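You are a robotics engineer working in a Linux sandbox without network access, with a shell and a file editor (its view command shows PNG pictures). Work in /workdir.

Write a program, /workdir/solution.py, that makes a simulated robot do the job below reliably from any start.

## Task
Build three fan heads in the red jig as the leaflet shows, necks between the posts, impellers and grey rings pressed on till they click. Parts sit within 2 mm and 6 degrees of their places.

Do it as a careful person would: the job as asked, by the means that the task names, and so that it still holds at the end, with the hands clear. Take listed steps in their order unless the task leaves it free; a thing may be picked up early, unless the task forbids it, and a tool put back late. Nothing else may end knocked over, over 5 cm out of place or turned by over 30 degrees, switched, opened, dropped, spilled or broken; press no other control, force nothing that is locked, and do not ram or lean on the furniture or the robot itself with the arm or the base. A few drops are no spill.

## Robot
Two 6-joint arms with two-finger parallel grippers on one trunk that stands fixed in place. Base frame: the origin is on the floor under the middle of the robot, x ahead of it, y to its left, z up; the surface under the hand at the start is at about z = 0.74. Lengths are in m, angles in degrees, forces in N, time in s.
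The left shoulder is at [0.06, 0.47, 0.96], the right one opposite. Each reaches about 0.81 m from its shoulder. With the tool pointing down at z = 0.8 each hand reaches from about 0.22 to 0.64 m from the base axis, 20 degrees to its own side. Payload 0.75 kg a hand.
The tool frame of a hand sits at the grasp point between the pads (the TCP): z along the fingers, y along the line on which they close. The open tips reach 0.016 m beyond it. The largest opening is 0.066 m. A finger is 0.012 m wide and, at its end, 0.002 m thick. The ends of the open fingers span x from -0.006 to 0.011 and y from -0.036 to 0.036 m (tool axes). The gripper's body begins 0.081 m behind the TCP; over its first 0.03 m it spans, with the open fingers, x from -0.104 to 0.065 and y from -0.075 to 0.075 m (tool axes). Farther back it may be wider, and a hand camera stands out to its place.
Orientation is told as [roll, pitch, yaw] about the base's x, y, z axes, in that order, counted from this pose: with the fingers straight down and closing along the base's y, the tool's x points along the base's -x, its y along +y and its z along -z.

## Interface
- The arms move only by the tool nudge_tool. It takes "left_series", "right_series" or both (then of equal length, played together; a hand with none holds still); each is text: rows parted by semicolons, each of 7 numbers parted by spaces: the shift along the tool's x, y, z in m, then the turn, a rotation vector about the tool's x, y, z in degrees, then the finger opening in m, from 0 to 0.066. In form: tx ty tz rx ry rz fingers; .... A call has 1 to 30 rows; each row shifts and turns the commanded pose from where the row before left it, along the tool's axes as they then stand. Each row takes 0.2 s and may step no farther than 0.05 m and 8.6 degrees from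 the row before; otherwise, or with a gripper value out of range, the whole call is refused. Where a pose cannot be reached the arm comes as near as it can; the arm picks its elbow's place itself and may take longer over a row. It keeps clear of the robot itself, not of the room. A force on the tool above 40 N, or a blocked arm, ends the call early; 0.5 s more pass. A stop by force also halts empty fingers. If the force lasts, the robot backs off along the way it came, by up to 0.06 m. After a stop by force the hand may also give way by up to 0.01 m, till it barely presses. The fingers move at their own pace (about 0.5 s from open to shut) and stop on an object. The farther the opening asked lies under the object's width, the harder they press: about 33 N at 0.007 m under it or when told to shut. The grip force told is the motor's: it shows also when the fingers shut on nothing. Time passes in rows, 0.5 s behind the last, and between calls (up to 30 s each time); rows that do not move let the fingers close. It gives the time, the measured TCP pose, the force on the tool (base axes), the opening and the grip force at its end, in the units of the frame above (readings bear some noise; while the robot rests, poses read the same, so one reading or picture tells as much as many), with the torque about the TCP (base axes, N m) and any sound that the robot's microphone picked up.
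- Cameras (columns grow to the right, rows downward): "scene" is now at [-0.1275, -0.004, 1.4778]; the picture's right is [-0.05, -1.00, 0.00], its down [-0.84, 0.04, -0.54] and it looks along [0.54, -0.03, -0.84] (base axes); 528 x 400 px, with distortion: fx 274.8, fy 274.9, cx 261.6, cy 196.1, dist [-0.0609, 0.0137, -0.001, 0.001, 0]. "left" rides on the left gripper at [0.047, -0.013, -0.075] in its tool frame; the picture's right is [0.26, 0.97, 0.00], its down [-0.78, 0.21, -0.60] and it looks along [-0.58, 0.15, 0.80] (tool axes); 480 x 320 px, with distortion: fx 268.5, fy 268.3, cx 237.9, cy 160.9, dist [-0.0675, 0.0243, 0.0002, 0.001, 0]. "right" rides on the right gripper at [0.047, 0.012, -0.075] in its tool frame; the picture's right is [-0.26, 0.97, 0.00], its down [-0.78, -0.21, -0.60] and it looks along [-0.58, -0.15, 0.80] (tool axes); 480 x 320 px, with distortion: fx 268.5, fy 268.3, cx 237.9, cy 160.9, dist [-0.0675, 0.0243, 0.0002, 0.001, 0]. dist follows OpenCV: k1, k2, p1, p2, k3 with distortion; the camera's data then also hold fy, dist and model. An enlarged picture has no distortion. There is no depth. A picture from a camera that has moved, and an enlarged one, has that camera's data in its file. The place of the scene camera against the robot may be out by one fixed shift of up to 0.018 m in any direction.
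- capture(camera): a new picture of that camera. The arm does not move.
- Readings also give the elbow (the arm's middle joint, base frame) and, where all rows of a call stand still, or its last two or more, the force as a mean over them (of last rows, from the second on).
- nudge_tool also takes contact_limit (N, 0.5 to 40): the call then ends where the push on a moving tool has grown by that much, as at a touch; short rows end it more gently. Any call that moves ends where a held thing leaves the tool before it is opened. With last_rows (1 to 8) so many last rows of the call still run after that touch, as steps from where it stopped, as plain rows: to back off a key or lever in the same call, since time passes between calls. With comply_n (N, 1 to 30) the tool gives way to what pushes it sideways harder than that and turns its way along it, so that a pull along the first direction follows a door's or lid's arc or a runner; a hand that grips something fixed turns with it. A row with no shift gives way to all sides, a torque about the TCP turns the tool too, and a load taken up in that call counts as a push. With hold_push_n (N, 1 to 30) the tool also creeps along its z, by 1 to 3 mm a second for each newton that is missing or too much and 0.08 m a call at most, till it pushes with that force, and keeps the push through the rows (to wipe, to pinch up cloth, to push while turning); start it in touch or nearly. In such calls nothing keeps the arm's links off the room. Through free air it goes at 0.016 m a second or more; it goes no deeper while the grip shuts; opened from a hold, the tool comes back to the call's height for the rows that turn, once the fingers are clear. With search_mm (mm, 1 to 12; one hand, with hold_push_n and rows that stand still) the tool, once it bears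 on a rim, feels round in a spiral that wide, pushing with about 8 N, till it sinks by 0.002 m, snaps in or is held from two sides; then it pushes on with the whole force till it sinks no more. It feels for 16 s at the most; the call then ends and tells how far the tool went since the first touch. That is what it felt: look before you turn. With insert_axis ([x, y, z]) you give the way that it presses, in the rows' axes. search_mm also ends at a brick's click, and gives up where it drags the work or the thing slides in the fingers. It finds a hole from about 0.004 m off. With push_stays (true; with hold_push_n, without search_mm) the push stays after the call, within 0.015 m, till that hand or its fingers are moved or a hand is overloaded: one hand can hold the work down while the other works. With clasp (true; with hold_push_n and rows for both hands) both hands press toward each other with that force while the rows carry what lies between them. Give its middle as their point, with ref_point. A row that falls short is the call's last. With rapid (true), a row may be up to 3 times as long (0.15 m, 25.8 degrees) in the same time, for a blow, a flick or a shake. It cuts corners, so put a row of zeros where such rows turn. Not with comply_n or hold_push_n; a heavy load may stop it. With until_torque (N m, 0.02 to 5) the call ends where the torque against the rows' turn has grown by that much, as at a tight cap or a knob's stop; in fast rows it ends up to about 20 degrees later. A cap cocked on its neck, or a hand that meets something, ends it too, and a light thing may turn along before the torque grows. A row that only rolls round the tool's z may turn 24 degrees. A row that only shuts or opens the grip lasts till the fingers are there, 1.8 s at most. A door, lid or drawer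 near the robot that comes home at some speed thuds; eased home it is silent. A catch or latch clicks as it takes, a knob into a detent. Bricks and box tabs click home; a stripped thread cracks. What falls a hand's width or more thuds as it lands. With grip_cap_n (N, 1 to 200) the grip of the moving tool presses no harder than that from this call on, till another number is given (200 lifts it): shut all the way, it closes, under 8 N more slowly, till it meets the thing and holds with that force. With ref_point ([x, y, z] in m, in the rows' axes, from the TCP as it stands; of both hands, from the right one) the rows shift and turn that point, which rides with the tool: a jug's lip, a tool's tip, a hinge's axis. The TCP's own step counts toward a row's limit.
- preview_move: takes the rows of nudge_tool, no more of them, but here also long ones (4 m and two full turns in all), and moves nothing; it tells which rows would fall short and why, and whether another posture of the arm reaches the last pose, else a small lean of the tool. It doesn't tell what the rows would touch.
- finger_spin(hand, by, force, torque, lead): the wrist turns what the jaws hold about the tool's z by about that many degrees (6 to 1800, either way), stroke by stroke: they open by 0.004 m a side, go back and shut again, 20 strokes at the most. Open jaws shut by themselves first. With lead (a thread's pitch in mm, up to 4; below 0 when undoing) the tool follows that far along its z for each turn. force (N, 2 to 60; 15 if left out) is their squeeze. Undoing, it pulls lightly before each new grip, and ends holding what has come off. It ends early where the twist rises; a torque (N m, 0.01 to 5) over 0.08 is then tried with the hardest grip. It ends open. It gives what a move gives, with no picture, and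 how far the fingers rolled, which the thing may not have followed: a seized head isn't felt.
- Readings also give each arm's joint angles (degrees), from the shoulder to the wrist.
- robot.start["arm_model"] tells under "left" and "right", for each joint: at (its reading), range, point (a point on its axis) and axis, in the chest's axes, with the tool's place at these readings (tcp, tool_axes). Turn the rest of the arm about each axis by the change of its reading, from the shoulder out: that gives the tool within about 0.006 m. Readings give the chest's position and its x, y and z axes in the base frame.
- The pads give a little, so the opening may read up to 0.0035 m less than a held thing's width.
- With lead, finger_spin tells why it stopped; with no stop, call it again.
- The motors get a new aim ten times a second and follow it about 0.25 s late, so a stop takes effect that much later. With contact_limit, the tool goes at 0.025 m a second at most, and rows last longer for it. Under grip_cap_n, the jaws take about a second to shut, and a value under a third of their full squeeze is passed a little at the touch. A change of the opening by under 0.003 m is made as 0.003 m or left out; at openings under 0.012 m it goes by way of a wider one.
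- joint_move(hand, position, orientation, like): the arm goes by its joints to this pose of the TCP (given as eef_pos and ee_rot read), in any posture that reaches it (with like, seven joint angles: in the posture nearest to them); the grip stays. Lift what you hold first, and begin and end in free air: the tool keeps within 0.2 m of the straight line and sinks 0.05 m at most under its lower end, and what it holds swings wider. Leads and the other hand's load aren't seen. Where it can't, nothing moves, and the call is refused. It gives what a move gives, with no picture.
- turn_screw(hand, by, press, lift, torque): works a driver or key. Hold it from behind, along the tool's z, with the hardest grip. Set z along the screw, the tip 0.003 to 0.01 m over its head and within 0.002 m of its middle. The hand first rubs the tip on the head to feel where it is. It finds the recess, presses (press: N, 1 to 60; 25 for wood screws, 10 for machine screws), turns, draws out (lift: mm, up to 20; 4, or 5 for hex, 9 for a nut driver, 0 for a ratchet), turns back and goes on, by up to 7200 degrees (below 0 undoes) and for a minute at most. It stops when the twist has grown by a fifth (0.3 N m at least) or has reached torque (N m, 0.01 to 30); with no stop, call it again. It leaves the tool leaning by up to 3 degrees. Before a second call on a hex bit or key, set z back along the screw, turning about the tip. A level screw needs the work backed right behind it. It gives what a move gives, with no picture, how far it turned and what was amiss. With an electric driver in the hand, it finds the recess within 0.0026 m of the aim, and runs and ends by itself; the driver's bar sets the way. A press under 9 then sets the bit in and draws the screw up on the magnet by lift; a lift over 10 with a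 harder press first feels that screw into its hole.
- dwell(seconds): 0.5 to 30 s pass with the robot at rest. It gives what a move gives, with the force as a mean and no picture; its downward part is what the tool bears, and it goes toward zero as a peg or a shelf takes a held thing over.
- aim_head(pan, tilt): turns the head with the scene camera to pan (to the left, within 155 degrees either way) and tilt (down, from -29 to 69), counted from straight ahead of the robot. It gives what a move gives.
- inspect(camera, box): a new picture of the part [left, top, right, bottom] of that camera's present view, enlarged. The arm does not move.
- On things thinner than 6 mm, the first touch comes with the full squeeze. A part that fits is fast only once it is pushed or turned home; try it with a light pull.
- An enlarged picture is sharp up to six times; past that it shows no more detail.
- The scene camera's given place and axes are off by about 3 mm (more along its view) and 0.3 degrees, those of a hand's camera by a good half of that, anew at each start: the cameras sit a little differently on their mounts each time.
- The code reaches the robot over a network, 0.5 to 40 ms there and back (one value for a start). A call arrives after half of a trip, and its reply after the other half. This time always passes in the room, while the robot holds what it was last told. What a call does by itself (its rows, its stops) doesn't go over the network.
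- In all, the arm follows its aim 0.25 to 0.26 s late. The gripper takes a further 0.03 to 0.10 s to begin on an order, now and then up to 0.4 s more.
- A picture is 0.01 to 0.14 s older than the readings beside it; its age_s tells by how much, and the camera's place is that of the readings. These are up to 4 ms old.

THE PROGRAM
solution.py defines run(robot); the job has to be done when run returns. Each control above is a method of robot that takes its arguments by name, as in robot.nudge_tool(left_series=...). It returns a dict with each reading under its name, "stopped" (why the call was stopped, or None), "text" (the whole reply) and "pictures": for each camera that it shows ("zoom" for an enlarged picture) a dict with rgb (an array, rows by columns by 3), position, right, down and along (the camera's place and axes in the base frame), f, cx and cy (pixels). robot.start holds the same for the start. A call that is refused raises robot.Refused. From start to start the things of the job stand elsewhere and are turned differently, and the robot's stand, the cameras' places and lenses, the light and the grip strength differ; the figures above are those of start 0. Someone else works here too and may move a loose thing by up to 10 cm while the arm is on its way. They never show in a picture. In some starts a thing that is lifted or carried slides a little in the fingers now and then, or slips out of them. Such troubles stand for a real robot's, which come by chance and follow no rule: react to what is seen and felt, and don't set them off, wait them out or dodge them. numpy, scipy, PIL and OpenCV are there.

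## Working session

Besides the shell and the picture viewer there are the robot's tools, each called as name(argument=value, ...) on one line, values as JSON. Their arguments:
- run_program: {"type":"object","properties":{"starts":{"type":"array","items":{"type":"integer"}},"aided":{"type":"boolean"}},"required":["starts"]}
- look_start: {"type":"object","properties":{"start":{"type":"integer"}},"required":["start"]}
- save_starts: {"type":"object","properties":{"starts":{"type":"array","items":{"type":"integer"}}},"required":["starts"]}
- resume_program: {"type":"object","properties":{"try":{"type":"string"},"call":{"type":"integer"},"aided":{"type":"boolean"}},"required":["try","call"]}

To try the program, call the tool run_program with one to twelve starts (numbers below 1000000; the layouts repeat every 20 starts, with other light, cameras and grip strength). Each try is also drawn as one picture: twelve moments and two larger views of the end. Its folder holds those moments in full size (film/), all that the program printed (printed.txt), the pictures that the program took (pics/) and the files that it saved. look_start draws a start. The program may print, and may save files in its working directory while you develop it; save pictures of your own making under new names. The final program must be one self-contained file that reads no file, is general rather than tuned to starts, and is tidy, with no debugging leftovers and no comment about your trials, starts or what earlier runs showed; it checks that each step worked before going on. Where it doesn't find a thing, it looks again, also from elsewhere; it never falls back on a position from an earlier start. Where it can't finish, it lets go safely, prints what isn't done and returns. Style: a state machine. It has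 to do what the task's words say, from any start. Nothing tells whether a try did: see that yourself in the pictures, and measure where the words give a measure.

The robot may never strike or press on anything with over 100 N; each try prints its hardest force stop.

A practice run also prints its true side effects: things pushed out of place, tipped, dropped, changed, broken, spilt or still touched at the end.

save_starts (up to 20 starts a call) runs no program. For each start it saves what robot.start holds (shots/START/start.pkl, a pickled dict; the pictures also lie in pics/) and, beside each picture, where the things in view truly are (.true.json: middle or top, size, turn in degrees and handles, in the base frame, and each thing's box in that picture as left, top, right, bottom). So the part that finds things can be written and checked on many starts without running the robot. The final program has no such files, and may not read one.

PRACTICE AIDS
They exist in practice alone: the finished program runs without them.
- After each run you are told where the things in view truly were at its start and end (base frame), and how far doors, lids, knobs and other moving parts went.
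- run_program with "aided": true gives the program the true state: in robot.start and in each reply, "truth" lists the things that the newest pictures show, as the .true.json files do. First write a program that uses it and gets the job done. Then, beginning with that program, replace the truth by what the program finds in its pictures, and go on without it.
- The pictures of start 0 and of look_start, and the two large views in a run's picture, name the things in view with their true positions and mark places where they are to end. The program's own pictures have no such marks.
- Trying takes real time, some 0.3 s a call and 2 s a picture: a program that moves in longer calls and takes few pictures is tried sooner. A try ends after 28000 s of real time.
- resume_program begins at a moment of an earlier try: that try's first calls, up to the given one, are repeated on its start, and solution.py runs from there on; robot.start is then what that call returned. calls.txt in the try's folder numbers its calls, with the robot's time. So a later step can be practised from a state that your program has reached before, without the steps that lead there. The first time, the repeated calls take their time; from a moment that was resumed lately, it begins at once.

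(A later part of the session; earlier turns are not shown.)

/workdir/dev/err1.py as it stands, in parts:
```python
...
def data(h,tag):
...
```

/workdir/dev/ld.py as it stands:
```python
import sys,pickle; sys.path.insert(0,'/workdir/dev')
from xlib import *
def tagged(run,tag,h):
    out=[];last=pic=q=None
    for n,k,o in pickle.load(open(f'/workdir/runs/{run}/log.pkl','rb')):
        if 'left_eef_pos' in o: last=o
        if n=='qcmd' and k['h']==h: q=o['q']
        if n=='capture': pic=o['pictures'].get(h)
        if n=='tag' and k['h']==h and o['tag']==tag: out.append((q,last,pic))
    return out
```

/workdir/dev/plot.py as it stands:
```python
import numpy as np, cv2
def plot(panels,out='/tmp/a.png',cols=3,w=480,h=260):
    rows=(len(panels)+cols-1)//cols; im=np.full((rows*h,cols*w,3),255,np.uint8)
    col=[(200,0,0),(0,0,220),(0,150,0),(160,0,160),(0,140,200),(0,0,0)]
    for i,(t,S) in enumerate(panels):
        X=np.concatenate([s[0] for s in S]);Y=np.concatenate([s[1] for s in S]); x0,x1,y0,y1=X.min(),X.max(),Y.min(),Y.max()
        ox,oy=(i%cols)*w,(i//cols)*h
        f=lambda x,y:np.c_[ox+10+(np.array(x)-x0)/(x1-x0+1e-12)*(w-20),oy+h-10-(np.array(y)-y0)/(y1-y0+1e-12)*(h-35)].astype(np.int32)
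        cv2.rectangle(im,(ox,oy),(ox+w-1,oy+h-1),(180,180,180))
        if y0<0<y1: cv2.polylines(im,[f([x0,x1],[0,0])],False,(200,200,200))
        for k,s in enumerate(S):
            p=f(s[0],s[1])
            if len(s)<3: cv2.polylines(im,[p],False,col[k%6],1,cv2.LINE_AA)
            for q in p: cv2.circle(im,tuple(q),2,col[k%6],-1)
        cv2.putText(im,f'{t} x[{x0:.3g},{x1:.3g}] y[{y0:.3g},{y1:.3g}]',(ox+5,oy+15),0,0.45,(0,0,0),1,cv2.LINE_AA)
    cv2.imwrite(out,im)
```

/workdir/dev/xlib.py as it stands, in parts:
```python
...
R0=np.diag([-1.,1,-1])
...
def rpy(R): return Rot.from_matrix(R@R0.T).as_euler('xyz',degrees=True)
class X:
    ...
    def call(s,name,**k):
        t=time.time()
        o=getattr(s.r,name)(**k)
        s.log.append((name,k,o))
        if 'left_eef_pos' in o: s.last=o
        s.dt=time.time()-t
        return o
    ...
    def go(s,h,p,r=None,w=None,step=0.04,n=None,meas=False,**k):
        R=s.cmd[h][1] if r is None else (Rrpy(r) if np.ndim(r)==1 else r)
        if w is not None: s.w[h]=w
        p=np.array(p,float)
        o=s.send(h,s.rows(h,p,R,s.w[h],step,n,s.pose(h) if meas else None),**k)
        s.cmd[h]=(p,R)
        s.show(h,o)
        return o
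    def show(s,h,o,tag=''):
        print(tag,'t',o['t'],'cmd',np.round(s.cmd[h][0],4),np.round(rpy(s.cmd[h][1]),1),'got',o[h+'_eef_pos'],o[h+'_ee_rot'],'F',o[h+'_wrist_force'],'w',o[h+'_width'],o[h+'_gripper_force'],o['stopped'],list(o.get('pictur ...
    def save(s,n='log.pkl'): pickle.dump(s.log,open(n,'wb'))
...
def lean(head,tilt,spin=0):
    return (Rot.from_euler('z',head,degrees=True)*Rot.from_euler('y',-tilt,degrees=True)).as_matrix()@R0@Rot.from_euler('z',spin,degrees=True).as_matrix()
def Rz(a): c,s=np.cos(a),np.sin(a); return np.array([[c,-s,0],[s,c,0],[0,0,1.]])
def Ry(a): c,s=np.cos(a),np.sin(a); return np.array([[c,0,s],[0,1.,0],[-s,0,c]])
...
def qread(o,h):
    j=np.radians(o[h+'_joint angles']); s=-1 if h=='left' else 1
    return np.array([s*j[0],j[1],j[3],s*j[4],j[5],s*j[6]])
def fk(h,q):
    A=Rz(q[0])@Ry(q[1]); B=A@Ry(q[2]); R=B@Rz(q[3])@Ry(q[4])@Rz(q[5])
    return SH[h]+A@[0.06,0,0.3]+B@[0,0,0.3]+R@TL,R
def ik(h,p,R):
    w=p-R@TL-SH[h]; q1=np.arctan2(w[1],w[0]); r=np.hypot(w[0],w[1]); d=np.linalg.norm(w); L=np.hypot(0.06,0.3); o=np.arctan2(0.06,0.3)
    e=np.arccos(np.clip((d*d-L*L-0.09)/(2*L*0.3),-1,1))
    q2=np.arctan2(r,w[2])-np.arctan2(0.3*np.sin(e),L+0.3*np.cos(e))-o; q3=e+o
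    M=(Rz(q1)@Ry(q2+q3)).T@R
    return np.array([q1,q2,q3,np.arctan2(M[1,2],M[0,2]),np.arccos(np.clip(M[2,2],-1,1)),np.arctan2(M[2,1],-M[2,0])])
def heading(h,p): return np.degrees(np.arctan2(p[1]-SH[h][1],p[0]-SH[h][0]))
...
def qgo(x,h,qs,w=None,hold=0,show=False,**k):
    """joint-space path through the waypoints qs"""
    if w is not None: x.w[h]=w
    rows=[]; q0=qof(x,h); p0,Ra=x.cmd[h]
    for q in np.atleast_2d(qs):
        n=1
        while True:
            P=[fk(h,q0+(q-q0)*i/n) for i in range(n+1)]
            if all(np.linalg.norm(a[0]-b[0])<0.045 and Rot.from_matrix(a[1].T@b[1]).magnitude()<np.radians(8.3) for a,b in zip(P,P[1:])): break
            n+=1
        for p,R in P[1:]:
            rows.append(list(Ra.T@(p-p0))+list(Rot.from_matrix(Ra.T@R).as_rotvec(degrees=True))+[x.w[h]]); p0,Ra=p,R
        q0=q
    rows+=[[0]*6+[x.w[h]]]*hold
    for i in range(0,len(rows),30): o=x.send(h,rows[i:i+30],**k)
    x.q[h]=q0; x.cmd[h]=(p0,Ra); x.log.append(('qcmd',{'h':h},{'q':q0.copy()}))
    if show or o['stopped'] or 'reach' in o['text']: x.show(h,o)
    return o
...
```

View /tmp/a.png

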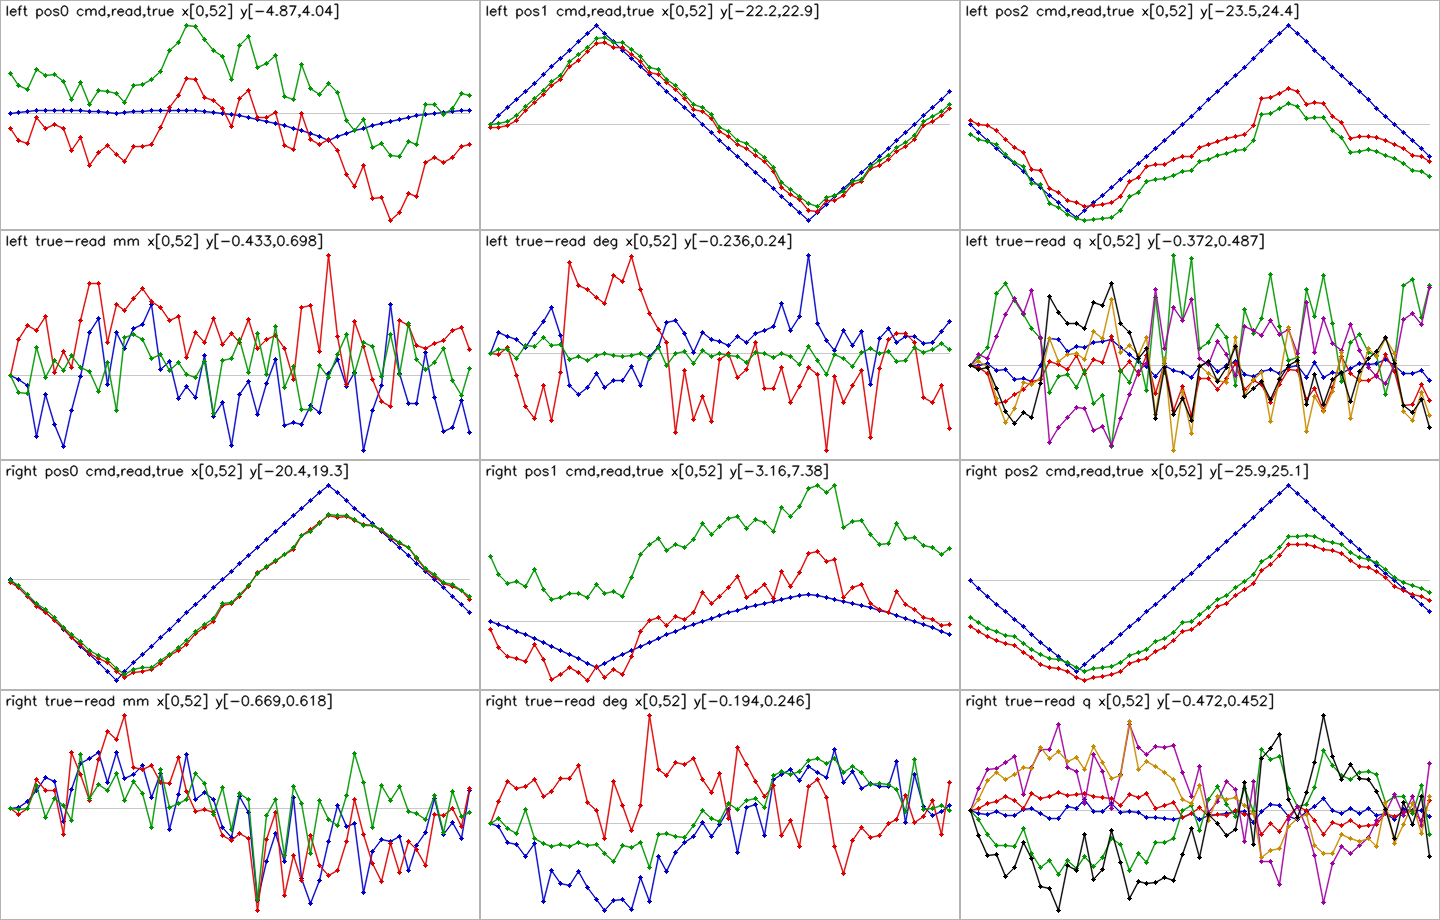

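```bash
cd /workdir/dev; cat > err2.py <<'EOF'
from err1 import *
def jac(h,q):
    p,R=fk(h,q); return np.array([np.r_[(fk(h,q+1e-6*e)[0]-p),Rot.from_matrix(fk(h,q+1e-6*e)[1]@R.T).as_rotvec()]/1e-6 for e in np.eye(6)]).T
def grav(h,q):
    def U(q):
        A=Rz(q[0])@Ry(q[1]); B=A@Ry(q[2]); p,R=fk(h,q); e=A@[0.06,0,0.3]; w=e+B@[0,0,0.3]
        return 0.9*e[2]*0.7+0.9*(e+B@[0,0,0.15])[2]+0.9*(w+R@[-0.01,0,0.08])[2]
    return np.array([(U(q+1e-6*e)-U(q))/1e-6 for e in np.eye(6)])*-9.81
if __name__=='__main__':
  pan=[]
  for h in ('left','right'):
    D=data(h,['calib','fric']); G=[grav(h,d['qi']) for d in D]; W=np.array([1 if i<30 else 0.3 for i in range(len(D))])
    for name,use in (('offsets',0),('+flex',1),('+tau',2)):
        def res(x):
            r=[]
            for d,g in zip(D,G):
                tau=jac(h,d['qi']).T@np.r_[d['F'],d['M']] if 'tau' not in d else d['tau']; d['tau']=tau
                p,R=fk(h,d['qi']+x[:6]+(use>0)*g*x[16:22]+(use>1)*tau*x[22:28]); p=p+R@x[6:9]; R=R@Rot.from_rotvec(x[9:12]).as_matrix()
                Z=Rz(x[15]); r.append(np.r_[1000*(p-(Z@(d['pt']-J)+J+x[12:15])),2*Rot.from_matrix(R@(Z@d['Rt']).T).as_rotvec(degrees=True)])
            return np.array(r)
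        sig=np.r_[[0.03]*6,[0.002]*3,[0.003]*3,0.01,0.01,0.0003,0.001,[0.01]*12]
        x=least_squares(lambda x:np.r_[(res(x)*W[:,None]).ravel()/0.25,x/sig],np.zeros(28),x_scale=1e-3).x
        r=res(x); print(h,name,'rms calib',r[:30].std(0),'fric',r[30:].std(0)); print('   dq',np.degrees(x[:6]),'cam',1000*x[6:9],np.degrees(x[9:12]),'jig',1000*x[12:15],np.degrees(x[15]).round(2),'\n   flex',np.degrees(x[16:22]),np.degrees(x[22:]))
    for j in range(6): pan.append((f'{h} tau{j+1} vs cmd-read',[(np.degrees([d['qc'][j]-d['qi'][j] for d in S]),np.array([d['tau'][j] for d in S]),0) for S in (D[:30],D[30:])]))
  plot(pan,h=220)
EOF
time python3 err2.py
```

```text
left offsets rms calib [0.29 0.24 0.24 0.05 0.26 0.07] fric [0.23 0.16 0.13 0.11 0.21 0.03]
   dq [ 0.19  0.52 -0.54 -0.39 -0.06  0.43] cam [-0.24 -0.21  0.58] [-0.04  0.02  0.  ] jig [-0.78 -0.56  0.29] 0.0 
   flex [0. 0. 0. 0. 0. 0.] [0. 0. 0. 0. 0. 0.]
left +flex rms calib [0.27 0.24 0.18 0.05 0.27 0.07] fric [0.21 0.16 0.13 0.11 0.22 0.03]
   dq [ 0.17  0.97 -1.73 -0.36 -0.08  0.39] cam [-0.34 -0.27  0.78] [-0.02  0.02  0.  ] jig [-1.09 -0.56  0.2 ] 0.0 
   flex [ 0.   -0.05  0.33  0.11 -0.2   0.01] [0. 0. 0. 0. 0. 0.]
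left +tau rms calib [0.26 0.24 0.17 0.04 0.27 0.06] fric [0.22 0.17 0.12 0.1  0.22 0.04]
   dq [ 0.19  1.04 -1.62 -0.38 -0.06  0.42] cam [-0.31 -0.24  0.66] [-0.03  0.03  0.  ] jig [-0.95 -0.49  0.2 ] 0.0 
   flex [-0.   -0.05  0.29  0.07 -0.17  0.01] [ 0.   -0.    0.01 -0.04 -0.01  0.15]
right offsets rms calib [0.24 0.23 0.29 0.06 0.28 0.06] fric [0.19 0.21 0.19 0.1  0.18 0.06]
   dq [-0.09 -0.04 -0.06  0.71 -1.32  2.27] cam [-1.35 -0.88 -1.13] [-0.02 -0.19  0.02] jig [-0.2   0.92 -0.12] -0.0 
   flex [0. 0. 0. 0. 0. 0.] [0. 0. 0. 0. 0. 0.]
right +flex rms calib [0.22 0.19 0.29 0.07 0.29 0.08] fric [0.17 0.2  0.16 0.1  0.18 0.06]
   dq [-0.11  0.15 -0.58  0.75 -1.35  2.26] cam [-1.31 -0.89 -1.38] [-0.01 -0.19  0.02] jig [-0.33  0.72 -0.11] -0.0 
   flex [-0.   -0.02  0.15 -0.25 -0.12 -0.  ] [0. 0. 0. 0. 0. 0.]
right +tau rms calib [0.21 0.19 0.25 0.06 0.29 0.08] fric [0.18 0.21 0.19 0.1  0.18 0.07]
   dq [-0.08  0.24 -0.54  0.75 -1.33  2.29] cam [-1.31 -0.87 -1.55] [-0.02 -0.19  0.02] jig [-0.55  0.92 -0.06] -0.0 
   flex [-0.   -0.03  0.14 -0.23 -0.16 -0.  ] [ 0.01 -0.01  0.01 -0.04 -0.01  0.01]
real	0m11.770s
user	0m15.314s
sys	0m0.080s
```

View /tmp/a.png

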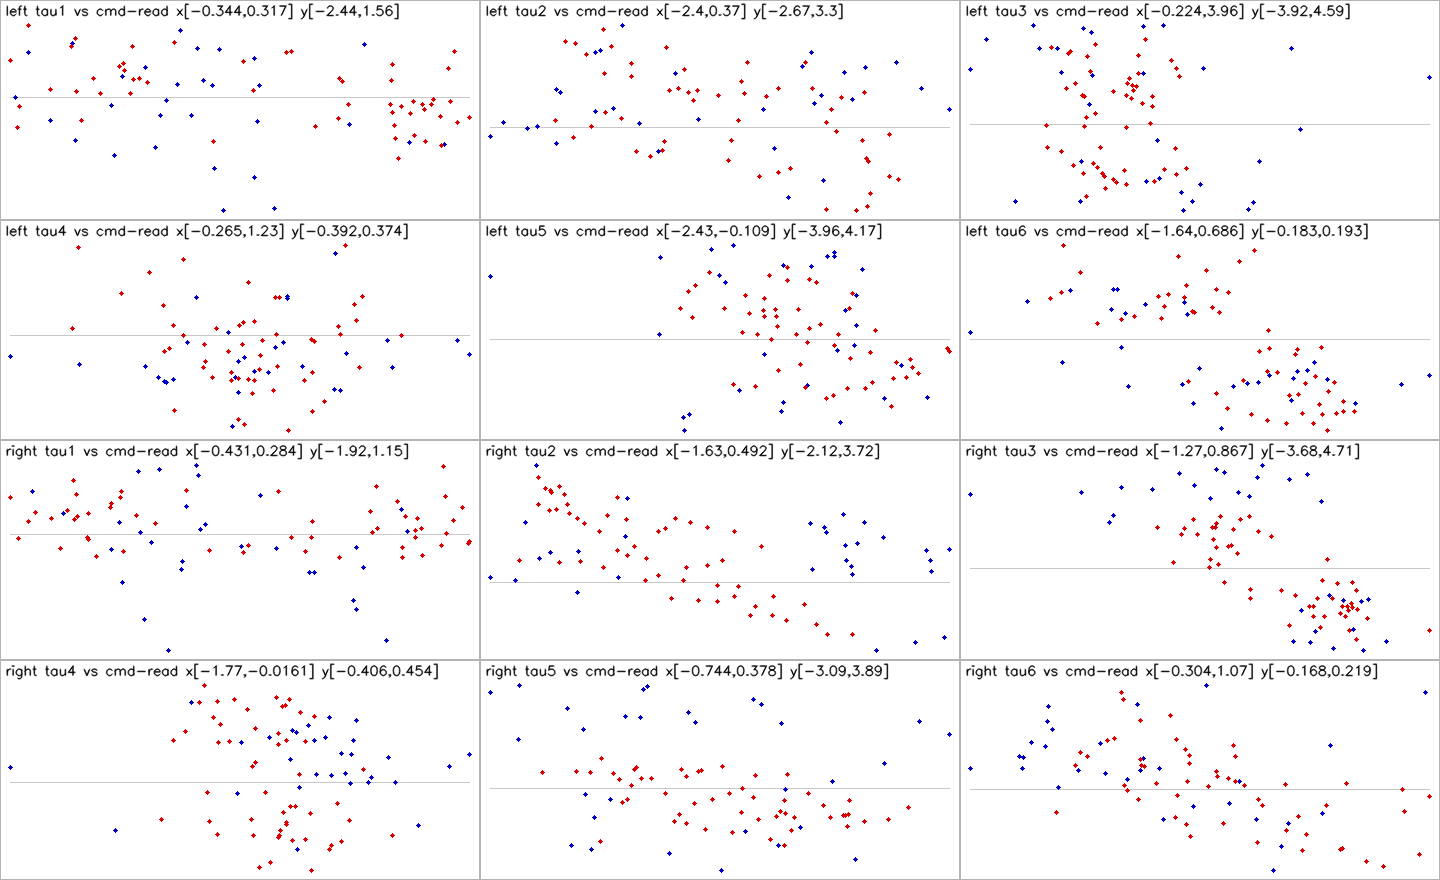

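```bash
cd /workdir
cat > dev/e5.py <<'EOF'
def run(robot):
    x=X(robot); J=np.array([0.597,-0.060,0.75]); h='left'
    def tag(t): x.log.append(('tag',{'h':h},{'tag':t,'cmd':x.cmd[h]}))
    qgo(x,'right',ik('right',np.array([0.3,-0.47,1.0]),R0))
    P=J+[-0.02,0.095,0.08]; R=lean(heading(h,P)+25,33,180); q0=ik(h,P,R)
    qgo(x,h,[ik(h,P+[-0.1,0,0.1],R),ik(h,P+[0,0,0.03],R)],show=True)
    o=x.call('joint_move',hand=h,position=list(P),orientation=list(rpy(R))); x.cmd[h]=(P,R); x.q[h]=q0; x.show(h,o); print(o['text'][-500:])
    for i in range(8): x.go(h,P); tag('rest')
    for i in range(3): x.call('dwell',seconds=3); tag('rest')
    for k in range(3):
        for sg in (-1,1):
            for i in range(16): x.go(h,x.cmd[h][0]+sg*0.0005*np.eye(3)[k]); tag(f'ax{k}')
    for i in range(12):
        d=np.array([0.0004*(i//2),0,0])
        qgo(x,h,[ik(h,P+[0,0,0.03],R),ik(h,P+d+[0,0,0.01],R),ik(h,P+d,R)]); tag('reapp')
    for i in range(12):
        d=np.array([0.0004*(i//2),0,0]); q=ik(h,P+d,R); a=np.radians([0.5,1.5,1.5,0,0,1])
        qgo(x,h,[q+a*f for f in (1,1,-.8,-.8,.65,.65,-.5,-.5,.4,.4,-.3,-.3,.2,.2,-.1,0)]); tag('dither')
    x.save()
EOF
cat dev/xlib.py dev/e5.py > solution.py
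cat > dev/an5.py <<'EOF'
from ld import *
from plot import plot
np.set_printoptions(linewidth=200,suppress=True,precision=2)
run=sys.argv[1]; h='left'; S={}
for n,k,o in pickle.load(open(f'/workdir/runs/{run}/log.pkl','rb')):
    if 'left_eef_pos' in o: last=o
    if n=='tag': S.setdefault(o['tag'],[]).append((o['cmd'],last))
pan=[]
for t,D in S.items():
    i=np.arange(len(D)); P0=D[0][0][0]
    pr=np.array([d[1][h+'_eef_pos'] for d in D]); pc=np.array([d[0][0] for d in D])
    pan.append((t+' read-cmd0 xyz',[(i,1000*(pr-P0)[:,k]) for k in range(3)]))
    E=np.degrees([qread(d[1],h)-ik(h,*d[0]) for d in D]); pan.append((t+' read-cmd q',[(i,E[:,k]) for k in range(6)]))
    pan.append((t+' F',[(i,np.array([d[1][h+'_wrist_force'][k] for d in D])) for k in range(3)]))
plot(pan,h=190)
EOF
```

```text
(no output)
```

run_program(starts=[0], aided=true)

```text
start 0: the program ran to its end; ended at 159 s after 134 calls; force stops 0; side effects: none; picture: runs/007_start0/film.png
truly, at the start (base frame, m): rear grille middle [0.57, 0.167, 0.752], turned -80.0 degrees; small motor middle [0.528, -0.301, 0.758], turned 22.0 degrees; head barrel middle [0.481, 0.169, 0.762], turned -97.0 degrees; circuit board carrier middle [0.679, -0.333, 0.752], turned 156.0 degrees; rear grille middle [0.572, 0.261, 0.752], turned -57.0 degrees; small motor middle [0.508, -0.388, 0.758], turned 31.0 degrees; head barrel middle [0.481, 0.259, 0.762], turned -91.0 degrees; circuit board carrier middle [0.66, -0.42, 0.752], turned -26.0 degrees; rear grille middle [0.571, 0.349, 0.752], turned 111.0 degrees; small motor middle [0.489, -0.479, 0.758], turned -77.0 degrees; head barrel middle [0.48, 0.347, 0.762], turned -85.0 degrees; circuit board carrier middle [0.64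, -0.506, 0.752], turned -79.0 degrees; black impeller middle [0.594, -0.317, 0.752], turned 83.0 degrees; grey front ring middle [0.656, 0.172, 0.75], turned -120.0 degrees; black impeller middle [0.58, -0.405, 0.752], turned 151.0 degrees; grey front ring middle [0.655, 0.258, 0.75], turned -95.0 degrees
truly, at the end (base frame, m): rear grille middle [0.57, 0.167, 0.752], turned -80.0 degrees; small motor middle [0.528, -0.301, 0.758], turned 22.0 degrees; head barrel middle [0.481, 0.169, 0.762], turned -97.0 degrees; circuit board carrier middle [0.679, -0.333, 0.752], turned 156.0 degrees; rear grille middle [0.572, 0.261, 0.752], turned -57.0 degrees; small motor middle [0.508, -0.388, 0.758], turned 31.0 degrees; head barrel middle [0.481, 0.259, 0.762], turned -91.0 degrees; circuit board carrier middle [0.66, -0.42, 0.752], turned -26.0 degrees; rear grille middle [0.571, 0.349, 0.752], turned 111.0 degrees; small motor middle [0.489, -0.479, 0.758], turned -77.0 degrees; head barrel middle [0.48, 0.347, 0.762], turned -85.0 degrees; circuit board carrier middle [0.64, -0.506, 0.752], turned -79.0 degrees; black impeller middle [0.594, -0.317, 0.752], turned 83.0 degrees; grey front ring middle [0.656, 0.172, 0.75], turned -120.0 degrees; black impeller middle [0.58, -0.405, 0.752], turned 151.0 degrees; grey front ring middle [0.655, 0.258, 0.75], turned -95.0 degrees
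 33.  164.9] got [0.5704, 0.0384, 0.7983] [-1.4, 31.0, 163.9] F [10.3, -11.4, -1.5] w 0.066 0.0 None [] dt 0.5
 t 86.5 cmd [0.577  0.035  0.8225] [  0.   33.  164.9] got [0.5703, 0.0383, 0.7983] [-1.4, 31.1, 163.9] F [7.2, -7.8, -2.4] w 0.066 0.2 None [] dt 0.5
 t 87.2 cmd [0.577 0.035 0.823] [  0.   33.  164.9] got [0.5703, 0.0383, 0.7984] [-1.4, 31.1, 163.9] F [6.0, -7.0, -2.8] w 0.066 0.0 None [] dt 0.5
 t 88.0 cmd [0.577  0.035  0.8235] [  0.   33.  164.9] got [0.5699, 0.0389, 0.7974] [-1.5, 30.9, 163.9] F [13.7, -13.6, -3.1] w 0.066 0.1 None [] dt 0.5
 t 88.7 cmd [0.577 0.035 0.824] [  0.   33.  164.9] got [0.5699, 0.039, 0.7975] [-1.5, 30.9, 163.9] F [14.1, -14.0, -3.0] w 0.066 0.0 None [] dt 0.5
 t 89.4 cmd [0.577  0.035  0.8245] [  0.   33.  164.9] got [0.5699, 0.0391, 0.7975] [-1.5, 30.9, 163.9] F [5.1, -5.5, -2.7] w 0.066 0.0 None [] dt 0.6
 t 90.2 cmd [0.577 0.035 0.825] [  0.   33.  164.9] got [0.57, 0.0391, 0.7977] [-1.5, 30.9, 163.9] F [5.5, -4.3, -3.8] w 0.066 0.0 None [] dt 0.4
 t 90.9 cmd [0.577  0.035  0.8255] [  0.   33.  164.9] got [0.5699, 0.0394, 0.7977] [-1.5, 30.9, 164.0] F [7.6, -7.2, -4.2] w 0.066 0.0 None [] dt 0.4
 t 91.7 cmd [0.577 0.035 0.826] [  0.   33.  164.9] got [0.5699, 0.0394, 0.7978] [-1.5, 30.9, 164.0] F [8.3, -8.9, -4.0] w 0.066 0.0 None [] dt 0.4
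 t 92.4 cmd [0.577  0.035  0.8265] [  0.   33.  164.9] got [0.5698, 0.0396, 0.798] [-1.5, 30.8, 164.0] F [9.2, -8.8, -5.1] w 0.066 0.0 None [] dt 0.4
 t 93.2 cmd [0.577 0.035 0.827] [  0.   33.  164.9] got [0.5698, 0.0397, 0.7981] [-1.5, 30.8, 164.0] F [9.3, -8.3, -4.7] w 0.066 0.1 None [] dt 0.5
 t 93.9 cmd [0.577  0.035  0.8275] [  0.   33.  164.9] got [0.5698, 0.0397, 0.7983] [-1.5, 30.9, 164.0] F [8.9, -8.8, -3.6] w 0.066 0.0 None [] dt 0.4
 t 94.6 cmd [0.577 0.035 0.828] [  0.   33.  164.9] got [0.5697, 0.04, 0.7983] [-1.6, 30.8, 164.0] F [10.2, -9.0, -5.2] w 0.066 0.1 None [] dt 0.6
 t 95.4 cmd [0.577  0.035  0.8285] [  0.   33.  164.9] got [0.5697, 0.04, 0.7985] [-1.6, 30.8, 164.0] F [9.0, -9.1, -5.0] w 0.066 0.1 None [] dt 0.4
 t 96.1 cmd [0.577 0.035 0.829] [  0.   33.  164.9] got [0.5694, 0.0406, 0.7984] [-1.7, 30.6, 164.1] F [4.8, -5.5, -5.3] w 0.066 0.1 None [] dt 0.4
 t 96.9 cmd [0.577  0.035  0.8295] [  0.   33.  164.9] got [0.5694, 0.0405, 0.7986] [-1.7, 30.6, 164.1] F [4.6, -4.8, -5.6] w 0.066 0.1 None [] dt 0.4
 t 97.6 cmd [0.577 0.035 0.83 ] [  0.   33.  164.9] got [0.5694, 0.0404, 0.7988] [-1.6, 30.6, 164.1] F [3.3, -4.1, -4.7] w 0.066 0.1 None [] dt 0.4
```

```bash
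cd /workdir/dev; head -c 1200 ../runs/007_start0/printed.txt; python3 an5.py 007_start0
```

```text
 t 8.5 cmd [0.577 0.035 0.86 ] [  0.   33.  164.9] got [0.5772, 0.0368, 0.8591] [-0.1, 32.6, 165.4] F [-15.8, 14.3, 0.5] w 0.066 0.0 None [] dt 3.1
 t 9.3 cmd [0.577 0.035 0.83 ] [  0.   33.  164.9] got [0.5755, 0.0375, 0.8217] [-0.6, 32.1, 164.6] F [2.5, -2.6, 3.3] w 0.066 0.1 None [] dt 0.7
ngles: [44.6, 59.0, 0.0, 44.9, -20.7, 49.4, -140.8]
left_elbow: [0.265, 0.268, 1.0632]
right_eef_pos: [0.3003, -0.4691, 0.9994]
right_ee_rot: [0.7, 0.2, -0.1]
right_wrist_force: [5.2, 1.2, 1.3]
right_torque: [-0.07, 0.03, -0.05]
right_width: 0.066
right_gripper_force: 0.1
right_joint angles: [-0.3, -21.1, 0.0, 123.1, 0.7, 78.3, -0.4]
right_elbow: [0.0069, -0.47, 1.261]
chest position: [0.0, 0.0001, 0.96]
chest axes: [[1.0, 0.0, 0.0], [0.0, 1.0, 0.0], [0.0, 0.0, 1.0]]
head pan, tilt: [-2.9, 57.1]
 t 10.1 cmd [0.577 0.035 0.83 ] [  0.   33.  164.9] got [0.5753, 0.0377, 0.8204] [-0.6, 32.1, 164.5] F [3.5, -3.1, 3.2] w 0.066 0.1 None [] dt 0.4
 t 10.8 cmd [0.577 0.035 0.83 ] [  0.   33.  164.9] got [0.5752, 0.0377, 0.8201] [-0.7, 32.1, 164.5] F [2.4, -1.8, 3.0] w 0.066 0.0 None [] dt 0.4
 t 11.6 cmd [0.577 0.035 0.83 ] [  0.   33.  164.9] got [0.5751, 0.0378, 0.8199] [-0.7, 32.1, 164.5] F [2.1, -2
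```

View /tmp/a.png

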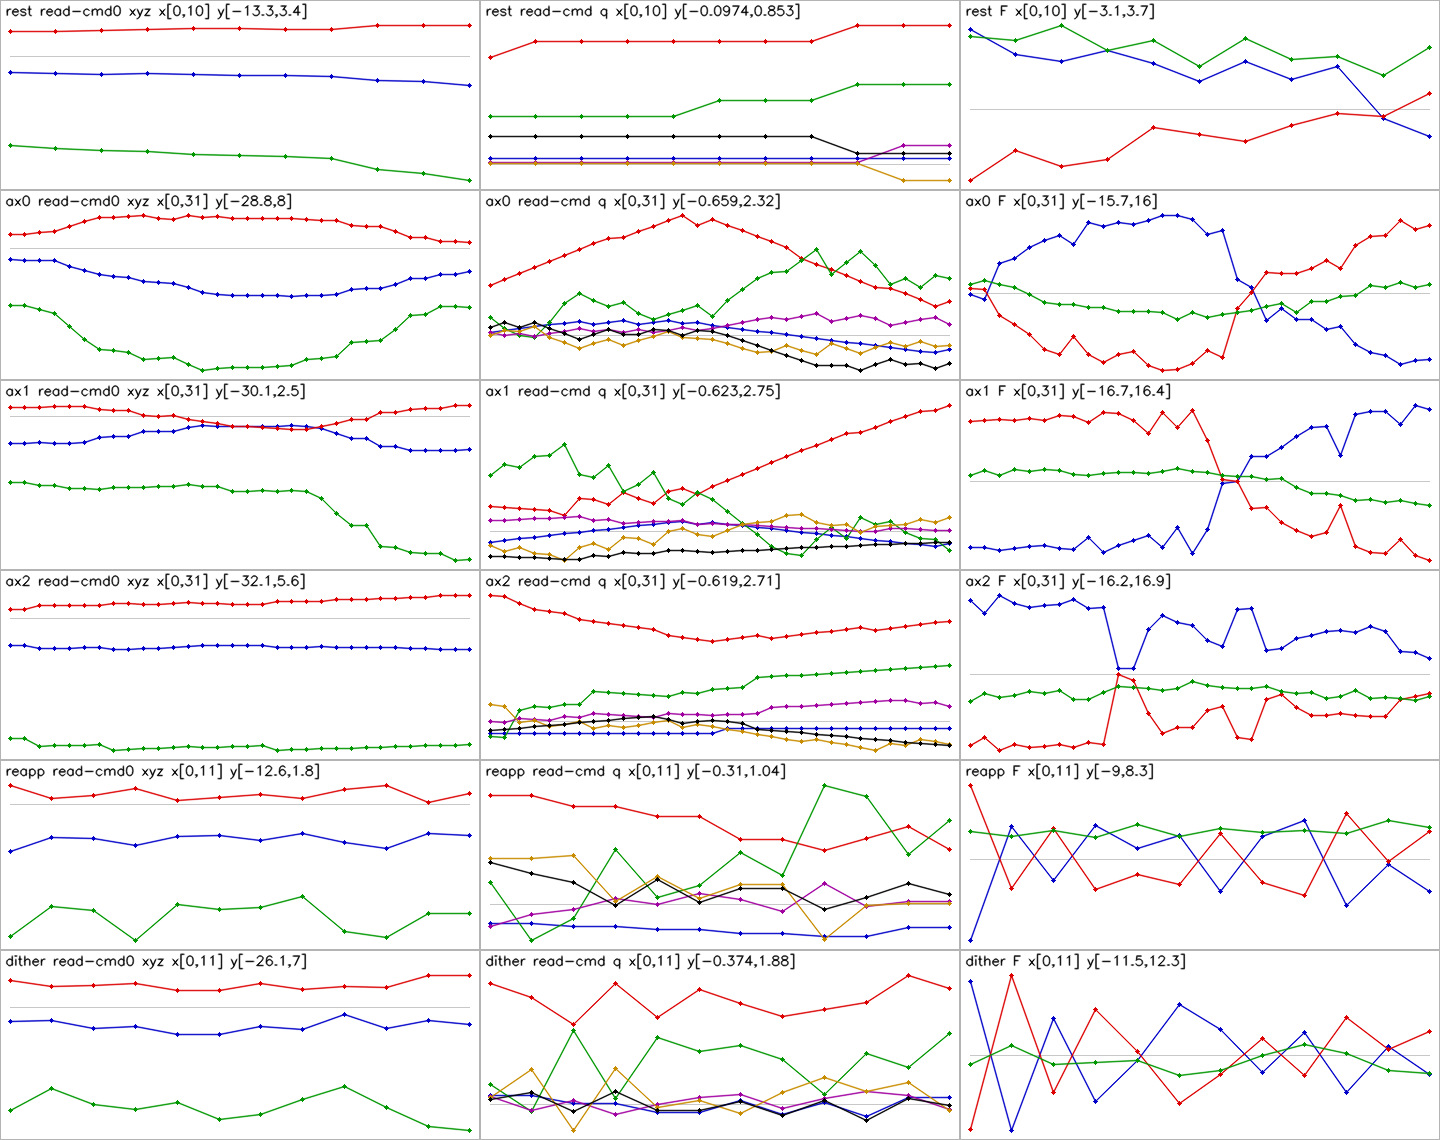

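```bash
cd /workdir; cat > dev/e6.py <<'EOF'
def run(robot):
    x=X(robot); J=np.array([0.597,-0.060,0.75]); h='left'
    def tag(t): x.log.append(('tag',{'h':h},{'tag':t,'cmd':x.cmd[h]}))
    qgo(x,'right',ik('right',np.array([0.3,-0.47,1.0]),R0))
    P=J+[-0.02,0.095,0.12]; R=lean(heading(h,P)+25,35,180); q0=ik(h,P,R)
    qgo(x,h,[ik(h,P+[-0.1,0,0.1],R),ik(h,P+[0,0,0.03],R)])
    o=x.call('joint_move',hand=h,position=list(P),orientation=list(rpy(R))); x.cmd[h]=(P,R); x.q[h]=q0
    e=np.eye(6)
    for i in range(16): qgo(x,h,q0+np.radians(0.003*(-1)**i)*e[4]); tag('tiny')
    for i in range(30): qgo(x,h,q0+np.radians(-0.04*min(i,30-i))*e[4]); tag('q5')
    for i in range(30): qgo(x,h,q0+np.radians(0.06*min(i,30-i))*e[3]); tag('q4')
    for i in range(24): qgo(x,h,q0+np.radians(0.06*i)*(e[1]-e[4])); tag('q2')
    for i in range(24): x.go(h,x.cmd[h][0]+[0.0001,0,0]); tag('x')
    x.save()
EOF
cat dev/xlib.py dev/e6.py > solution.py; sed -i "s/if show or o\['stopped'\]/if show or o['stopped']/; s/^        s.show(h,o)$/        if o['stopped']: s.show(h,o)/" dev/xlib.py; cat dev/xlib.py dev/e6.py > solution.py
sed -i "s/pan.append((t+' read-cmd0 xyz',\[(i,1000\*(pr-P0)\[:,k\]) for k in range(3)\]))/pan.append((t+' read-cmd xyz',[(i,1000*(pr-pc-(pr-pc)[0])[:,k]) for k in range(3)]))/" dev/an5.py
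```

```text
(no output)
```

run_program(starts=[0], aided=true)

```text
start 0: the program ran to its end; ended at 102 s after 127 calls; force stops 0; side effects: none; picture: runs/008_start0/film.png
truly, at the start (base frame, m): rear grille middle [0.57, 0.167, 0.752], turned -80.0 degrees; small motor middle [0.528, -0.301, 0.758], turned 22.0 degrees; head barrel middle [0.481, 0.169, 0.762], turned -97.0 degrees; circuit board carrier middle [0.679, -0.333, 0.752], turned 156.0 degrees; rear grille middle [0.572, 0.261, 0.752], turned -57.0 degrees; small motor middle [0.508, -0.388, 0.758], turned 31.0 degrees; head barrel middle [0.481, 0.259, 0.762], turned -91.0 degrees; circuit board carrier middle [0.66, -0.42, 0.752], turned -26.0 degrees; rear grille middle [0.571, 0.349, 0.752], turned 111.0 degrees; small motor middle [0.489, -0.479, 0.758], turned -77.0 degrees; head barrel middle [0.48, 0.347, 0.762], turned -85.0 degrees; circuit board carrier middle [0.64, -0.506, 0.752], turned -79.0 degrees; black impeller middle [0.594, -0.317, 0.752], turned 83.0 degrees; grey front ring middle [0.656, 0.172, 0.75], turned -120.0 degrees; black impeller middle [0.58, -0.405, 0.752], turned 151.0 degrees; grey front ring middle [0.655, 0.258, 0.75], turned -95.0 degrees
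truly, at the end (base frame, m): rear grille middle [0.57, 0.167, 0.752], turned -80.0 degrees; small motor middle [0.528, -0.301, 0.758], turned 22.0 degrees; head barrel middle [0.481, 0.169, 0.762], turned -97.0 degrees; circuit board carrier middle [0.679, -0.333, 0.752], turned 156.0 degrees; rear grille middle [0.572, 0.261, 0.752], turned -57.0 degrees; small motor middle [0.508, -0.388, 0.758], turned 31.0 degrees; head barrel middle [0.481, 0.259, 0.762], turned -91.0 degrees; circuit board carrier middle [0.66, -0.42, 0.752], turned -26.0 degrees; rear grille middle [0.571, 0.349, 0.752], turned 111.0 degrees; small motor middle [0.489, -0.479, 0.758], turned -77.0 degrees; head barrel middle [0.48, 0.347, 0.762], turned -85.0 degrees; circuit board carrier middle [0.64, -0.506, 0.752], turned -79.0 degrees; black impeller middle [0.594, -0.317, 0.752], turned 83.0 degrees; grey front ring middle [0.656, 0.172, 0.75], turned -120.0 degrees; black impeller middle [0.58, -0.405, 0.752], turned 151.0 degrees; grey front ring middle [0.655, 0.258, 0.75], turned -95.0 degrees
```

```bash
cd /workdir/dev; python3 an5.py 008_start0
```

```text
(no output)
```

View /tmp/a.png

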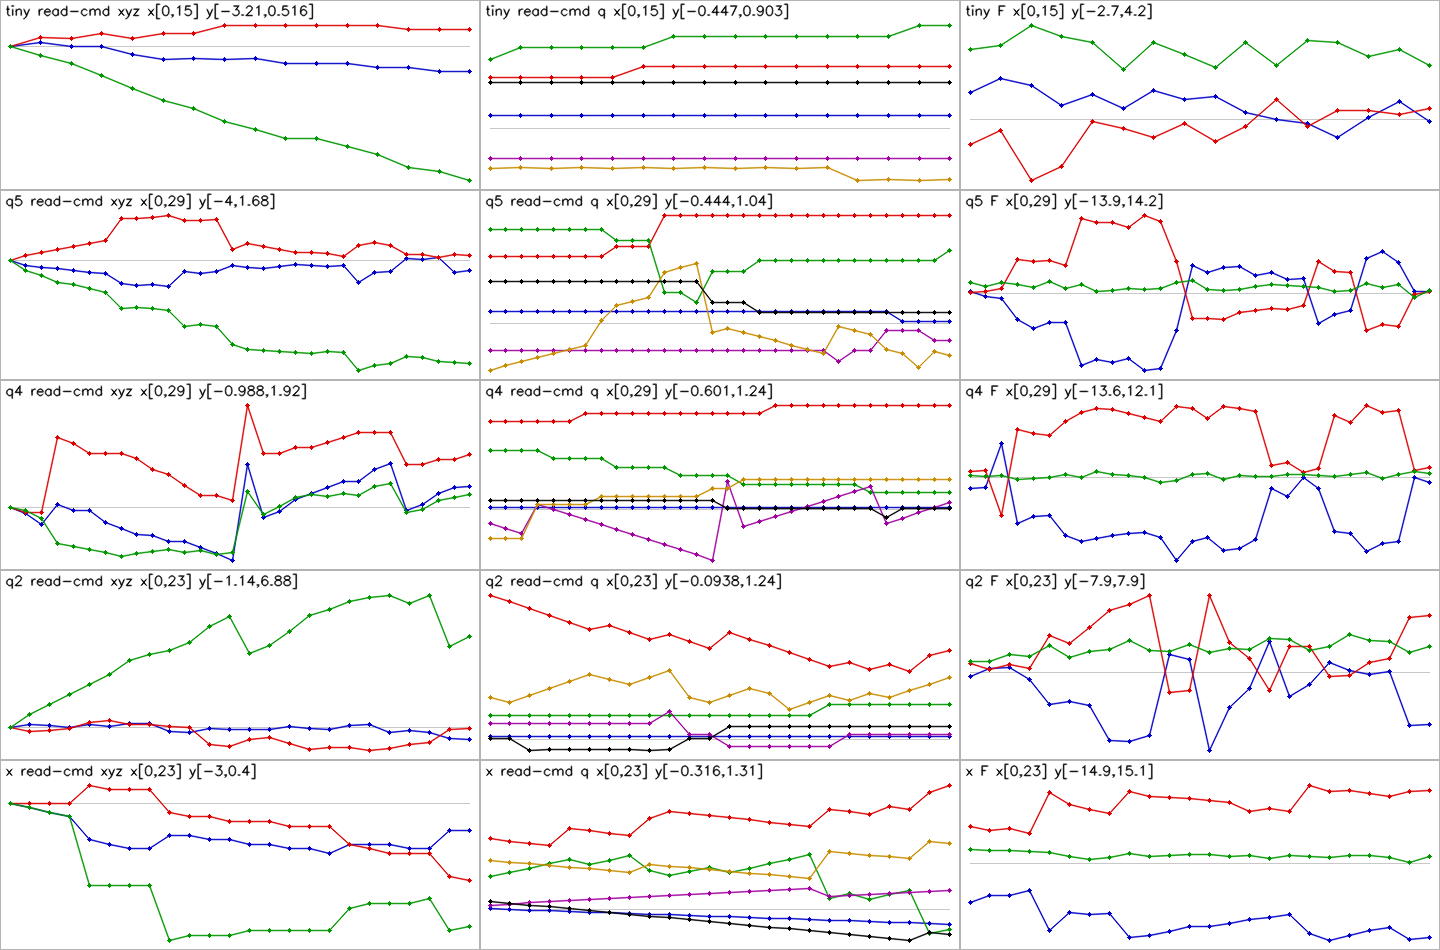

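```bash
cd /workdir/dev; cat > an6.py <<'EOF'
from ld import *
np.set_printoptions(linewidth=200,suppress=True,precision=2)
run='008_start0'; h='left'; S={}
for n,k,o in pickle.load(open(f'/workdir/runs/{run}/log.pkl','rb')):
    if 'left_eef_pos' in o: last=o
    if n=='tag': S.setdefault(o['tag'],[]).append((o['cmd'],last))
for t in ('q4','x'):
  for c,o in S[t][:22]: print(t,c[0]*1000,rpy(c[1]),Rot.from_matrix(c[1]).as_quat()*1000,'|',1000*np.array(o[h+'_eef_pos']),o[h+'_ee_rot'],o[h+'_wrist_force'][0])
EOF
python3 an6.py
```

```text
q4 [577.  35. 870.] [  0.    35.   164.92] [ 945.47 -125.12  298.11   39.45] | [574.1  37.5 853.9] [-0.7, 33.6, 164.5] -1.8
q4 [577.11  35.1  870.06] [ -0.06  35.03 164.88] [ 945.37 -125.33  298.4    39.09] | [574.1  37.5 853.9] [-0.7, 33.6, 164.5] -1.6
q4 [577.23  35.2  870.12] [ -0.13  35.06 164.83] [ 945.26 -125.54  298.7    38.72] | [574.   37.6 853.8] [-0.7, 33.6, 164.5] 5.7
q4 [577.34  35.3  870.18] [ -0.19  35.09 164.78] [ 945.16 -125.75  298.99   38.36] | [574.5  39.1 853.4] [-1.3, 33.5, 164.2] -7.6
q4 [577.45  35.4  870.24] [ -0.25  35.12 164.74] [ 945.05 -125.96  299.29   38.  ] | [574.5  39.1 853.4] [-1.3, 33.6, 164.1] -6.4
q4 [577.57  35.49 870.3 ] [ -0.31  35.15 164.69] [ 944.94 -126.17  299.58   37.63] | [574.6  39.  853.4] [-1.3, 33.6, 164.1] -6.3
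q4 [577.68  35.59 870.36] [ -0.38  35.18 164.64] [ 944.84 -126.38  299.87   37.27] | [574.5  39.1 853.4] [-1.3, 33.5, 164.2] -9.6
q4 [577.79  35.69 870.42] [ -0.44  35.2  164.6 ] [ 944.73 -126.59  300.17   36.91] | [574.5  39.2 853.4] [-1.4, 33.5, 164.2] -10.5
q4 [577.91  35.79 870.48] [ -0.5   35.23 164.55] [ 944.62 -126.8   300.46   36.55] | [574.5  39.2 853.5] [-1.4, 33.5, 164.2] -10.0
q4 [578.02  35.89 870.54] [ -0.56  35.26 164.5 ] [ 944.51 -127.01  300.76   36.18] | [574.6  39.1 853.6] [-1.4, 33.5, 164.2] -9.6
q4 [578.13  35.99 870.6 ] [ -0.63  35.29 164.46] [ 944.4  -127.22  301.05   35.82] | [574.6  39.1 853.7] [-1.4, 33.5, 164.2] -9.2
q4 [578.25  36.09 870.66] [ -0.69  35.32 164.41] [ 944.3  -127.43  301.34   35.46] | [574.7  39.  853.7] [-1.4, 33.5, 164.2] -9.1
q4 [578.36  36.18 870.72] [ -0.75  35.35 164.36] [ 944.19 -127.64  301.64   35.09] | [574.7  38.9 853.8] [-1.4, 33.6, 164.2] -9.8
q4 [578.47  36.28 870.78] [ -0.82  35.38 164.31] [ 944.08 -127.85  301.93   34.73] | [574.7  39.  853.8] [-1.4, 33.5, 164.2] -13.6
q4 [578.59  36.38 870.84] [ -0.88  35.41 164.27] [ 943.97 -128.06  302.23   34.37] | [574.7  39.  853.9] [-1.4, 33.5, 164.2] -10.5
q4 [578.7   36.48 870.9 ] [ -0.94  35.44 164.22] [ 943.86 -128.27  302.52   34.  ] | [576.6  40.9 855.1] [-2.3, 34.0, 163.6] -9.8
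q4 [578.59  36.38 870.84] [ -0.88  35.41 164.27] [ 943.97 -128.06  302.23   34.37] | [575.5  39.9 854.6] [-1.8, 33.7, 164.0] -12.1
q4 [578.47  36.28 870.78] [ -0.82  35.38 164.31] [ 944.08 -127.85  301.93   34.73] | [575.5  39.8 854.7] [-1.7, 33.7, 164.1] -11.7
q4 [578.36  36.18 870.72] [ -0.75  35.35 164.36] [ 944.19 -127.64  301.64   35.09] | [575.6  39.8 854.8] [-1.7, 33.7, 164.1] -10.2
q4 [578.25  36.09 870.66] [ -0.69  35.32 164.41] [ 944.3  -127.43  301.34   35.46] | [575.6  39.7 854.8] [-1.7, 33.7, 164.1] -1.8
q4 [578.13  35.99 870.6 ] [ -0.63  35.29 164.46] [ 944.4  -127.22  301.05   35.82] | [575.6  39.7 854.7] [-1.7, 33.7, 164.1] -3.0
q4 [578.02  35.89 870.54] [ -0.56  35.26 164.5 ] [ 944.51 -127.01  300.76   36.18] | [575.6  39.7 854.7] [-1.7, 33.7, 164.1] 0.0
x [577.58  32.9  855.9 ] [  0.04  34.87 164.45] [ 945.27 -129.2   296.8    40.89] | [574.5  36.3 844.3] [-1.0, 33.5, 164.0] -7.6
x [577.68  32.9  855.9 ] [  0.04  34.87 164.45] [ 945.27 -129.2   296.8    40.89] | [574.5  36.3 844.2] [-1.0, 33.5, 164.0] -6.3
x [577.78  32.9  855.9 ] [  0.04  34.87 164.45] [ 945.27 -129.2   296.8    40.89] | [574.5  36.3 844.1] [-1.0, 33.5, 164.0] -6.3
x [577.88  32.9  855.9 ] [  0.04  34.87 164.45] [ 945.27 -129.2   296.8    40.89] | [574.5  36.3 844. ] [-1.0, 33.5, 164.0] -5.4
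x [577.98  32.9  855.9 ] [  0.04  34.87 164.45] [ 945.27 -129.2   296.8    40.89] | [574.1  36.7 842.5] [-1.1, 33.3, 164.0] -13.0
x [578.08  32.9  855.9 ] [  0.04  34.87 164.45] [ 945.27 -129.2   296.8    40.89] | [574.1  36.6 842.5] [-1.1, 33.3, 164.0] -9.6
x [578.18  32.9  855.9 ] [  0.04  34.87 164.45] [ 945.27 -129.2   296.8    40.89] | [574.1  36.6 842.5] [-1.1, 33.4, 164.0] -9.9
x [578.28  32.9  855.9 ] [  0.04  34.87 164.45] [ 945.27 -129.2   296.8    40.89] | [574.2  36.6 842.5] [-1.1, 33.4, 164.0] -9.7
x [578.38  32.9  855.9 ] [  0.04  34.87 164.45] [ 945.27 -129.2   296.8    40.89] | [574.6  36.1 841.3] [-1.1, 33.4, 164.0] -14.4
x [578.48  32.9  855.9 ] [  0.04  34.87 164.45] [ 945.27 -129.2   296.8    40.89] | [574.7  36.  841.4] [-1.1, 33.4, 164.0] -14.0
x [578.58  32.9  855.9 ] [  0.04  34.87 164.45] [ 945.27 -129.2   296.8    40.89] | [574.7  36.  841.4] [-1.1, 33.4, 164.0] -13.3
x [578.68  32.9  855.9 ] [  0.04  34.87 164.45] [ 945.27 -129.2   296.8    40.89] | [574.8  35.9 841.4] [-1.1, 33.4, 164.0] -12.2
x [578.78  32.9  855.9 ] [  0.04  34.87 164.45] [ 945.27 -129.2   296.8    40.89] | [574.8  35.9 841.5] [-1.0, 33.4, 164.0] -12.3
x [578.88  32.9  855.9 ] [  0.04  34.87 164.45] [ 945.27 -129.2   296.8    40.89] | [574.9  35.9 841.5] [-1.0, 33.4, 164.0] -11.8
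x [578.98  32.9  855.9 ] [  0.04  34.87 164.45] [ 945.27 -129.2   296.8    40.89] | [574.9  35.8 841.5] [-1.0, 33.4, 164.0] -11.0
x [579.08  32.9  855.9 ] [  0.04  34.87 164.45] [ 945.27 -129.2   296.8    40.89] | [575.   35.8 841.5] [-1.0, 33.4, 164.0] -10.6
x [579.18  32.9  855.9 ] [  0.04  34.87 164.45] [ 945.27 -129.2   296.8    40.89] | [575.   35.8 841.5] [-1.0, 33.4, 164.0] -10.0
x [579.28  32.9  855.9 ] [  0.04  34.87 164.45] [ 945.27 -129.2   296.8    40.89] | [575.3  35.4 842. ] [-1.0, 33.4, 164.1] -13.7
x [579.38  32.9  855.9 ] [  0.04  34.87 164.45] [ 945.27 -129.2   296.8    40.89] | [575.4  35.3 842.1] [-1.0, 33.4, 164.2] -14.9
x [579.48  32.9  855.9 ] [  0.04  34.87 164.45] [ 945.27 -129.2   296.8    40.89] | [575.5  35.2 842.1] [-1.0, 33.4, 164.2] -14.1
x [579.58  32.9  855.9 ] [  0.04  34.87 164.45] [ 945.27 -129.2   296.8    40.89] | [575.5  35.2 842.1] [-1.0, 33.4, 164.2] -13.0
x [579.68  32.9  855.9 ] [  0.04  34.87 164.45] [ 945.27 -129.2   296.8    40.89] | [575.6  35.2 842.2] [-1.0, 33.4, 164.2] -12.5
```

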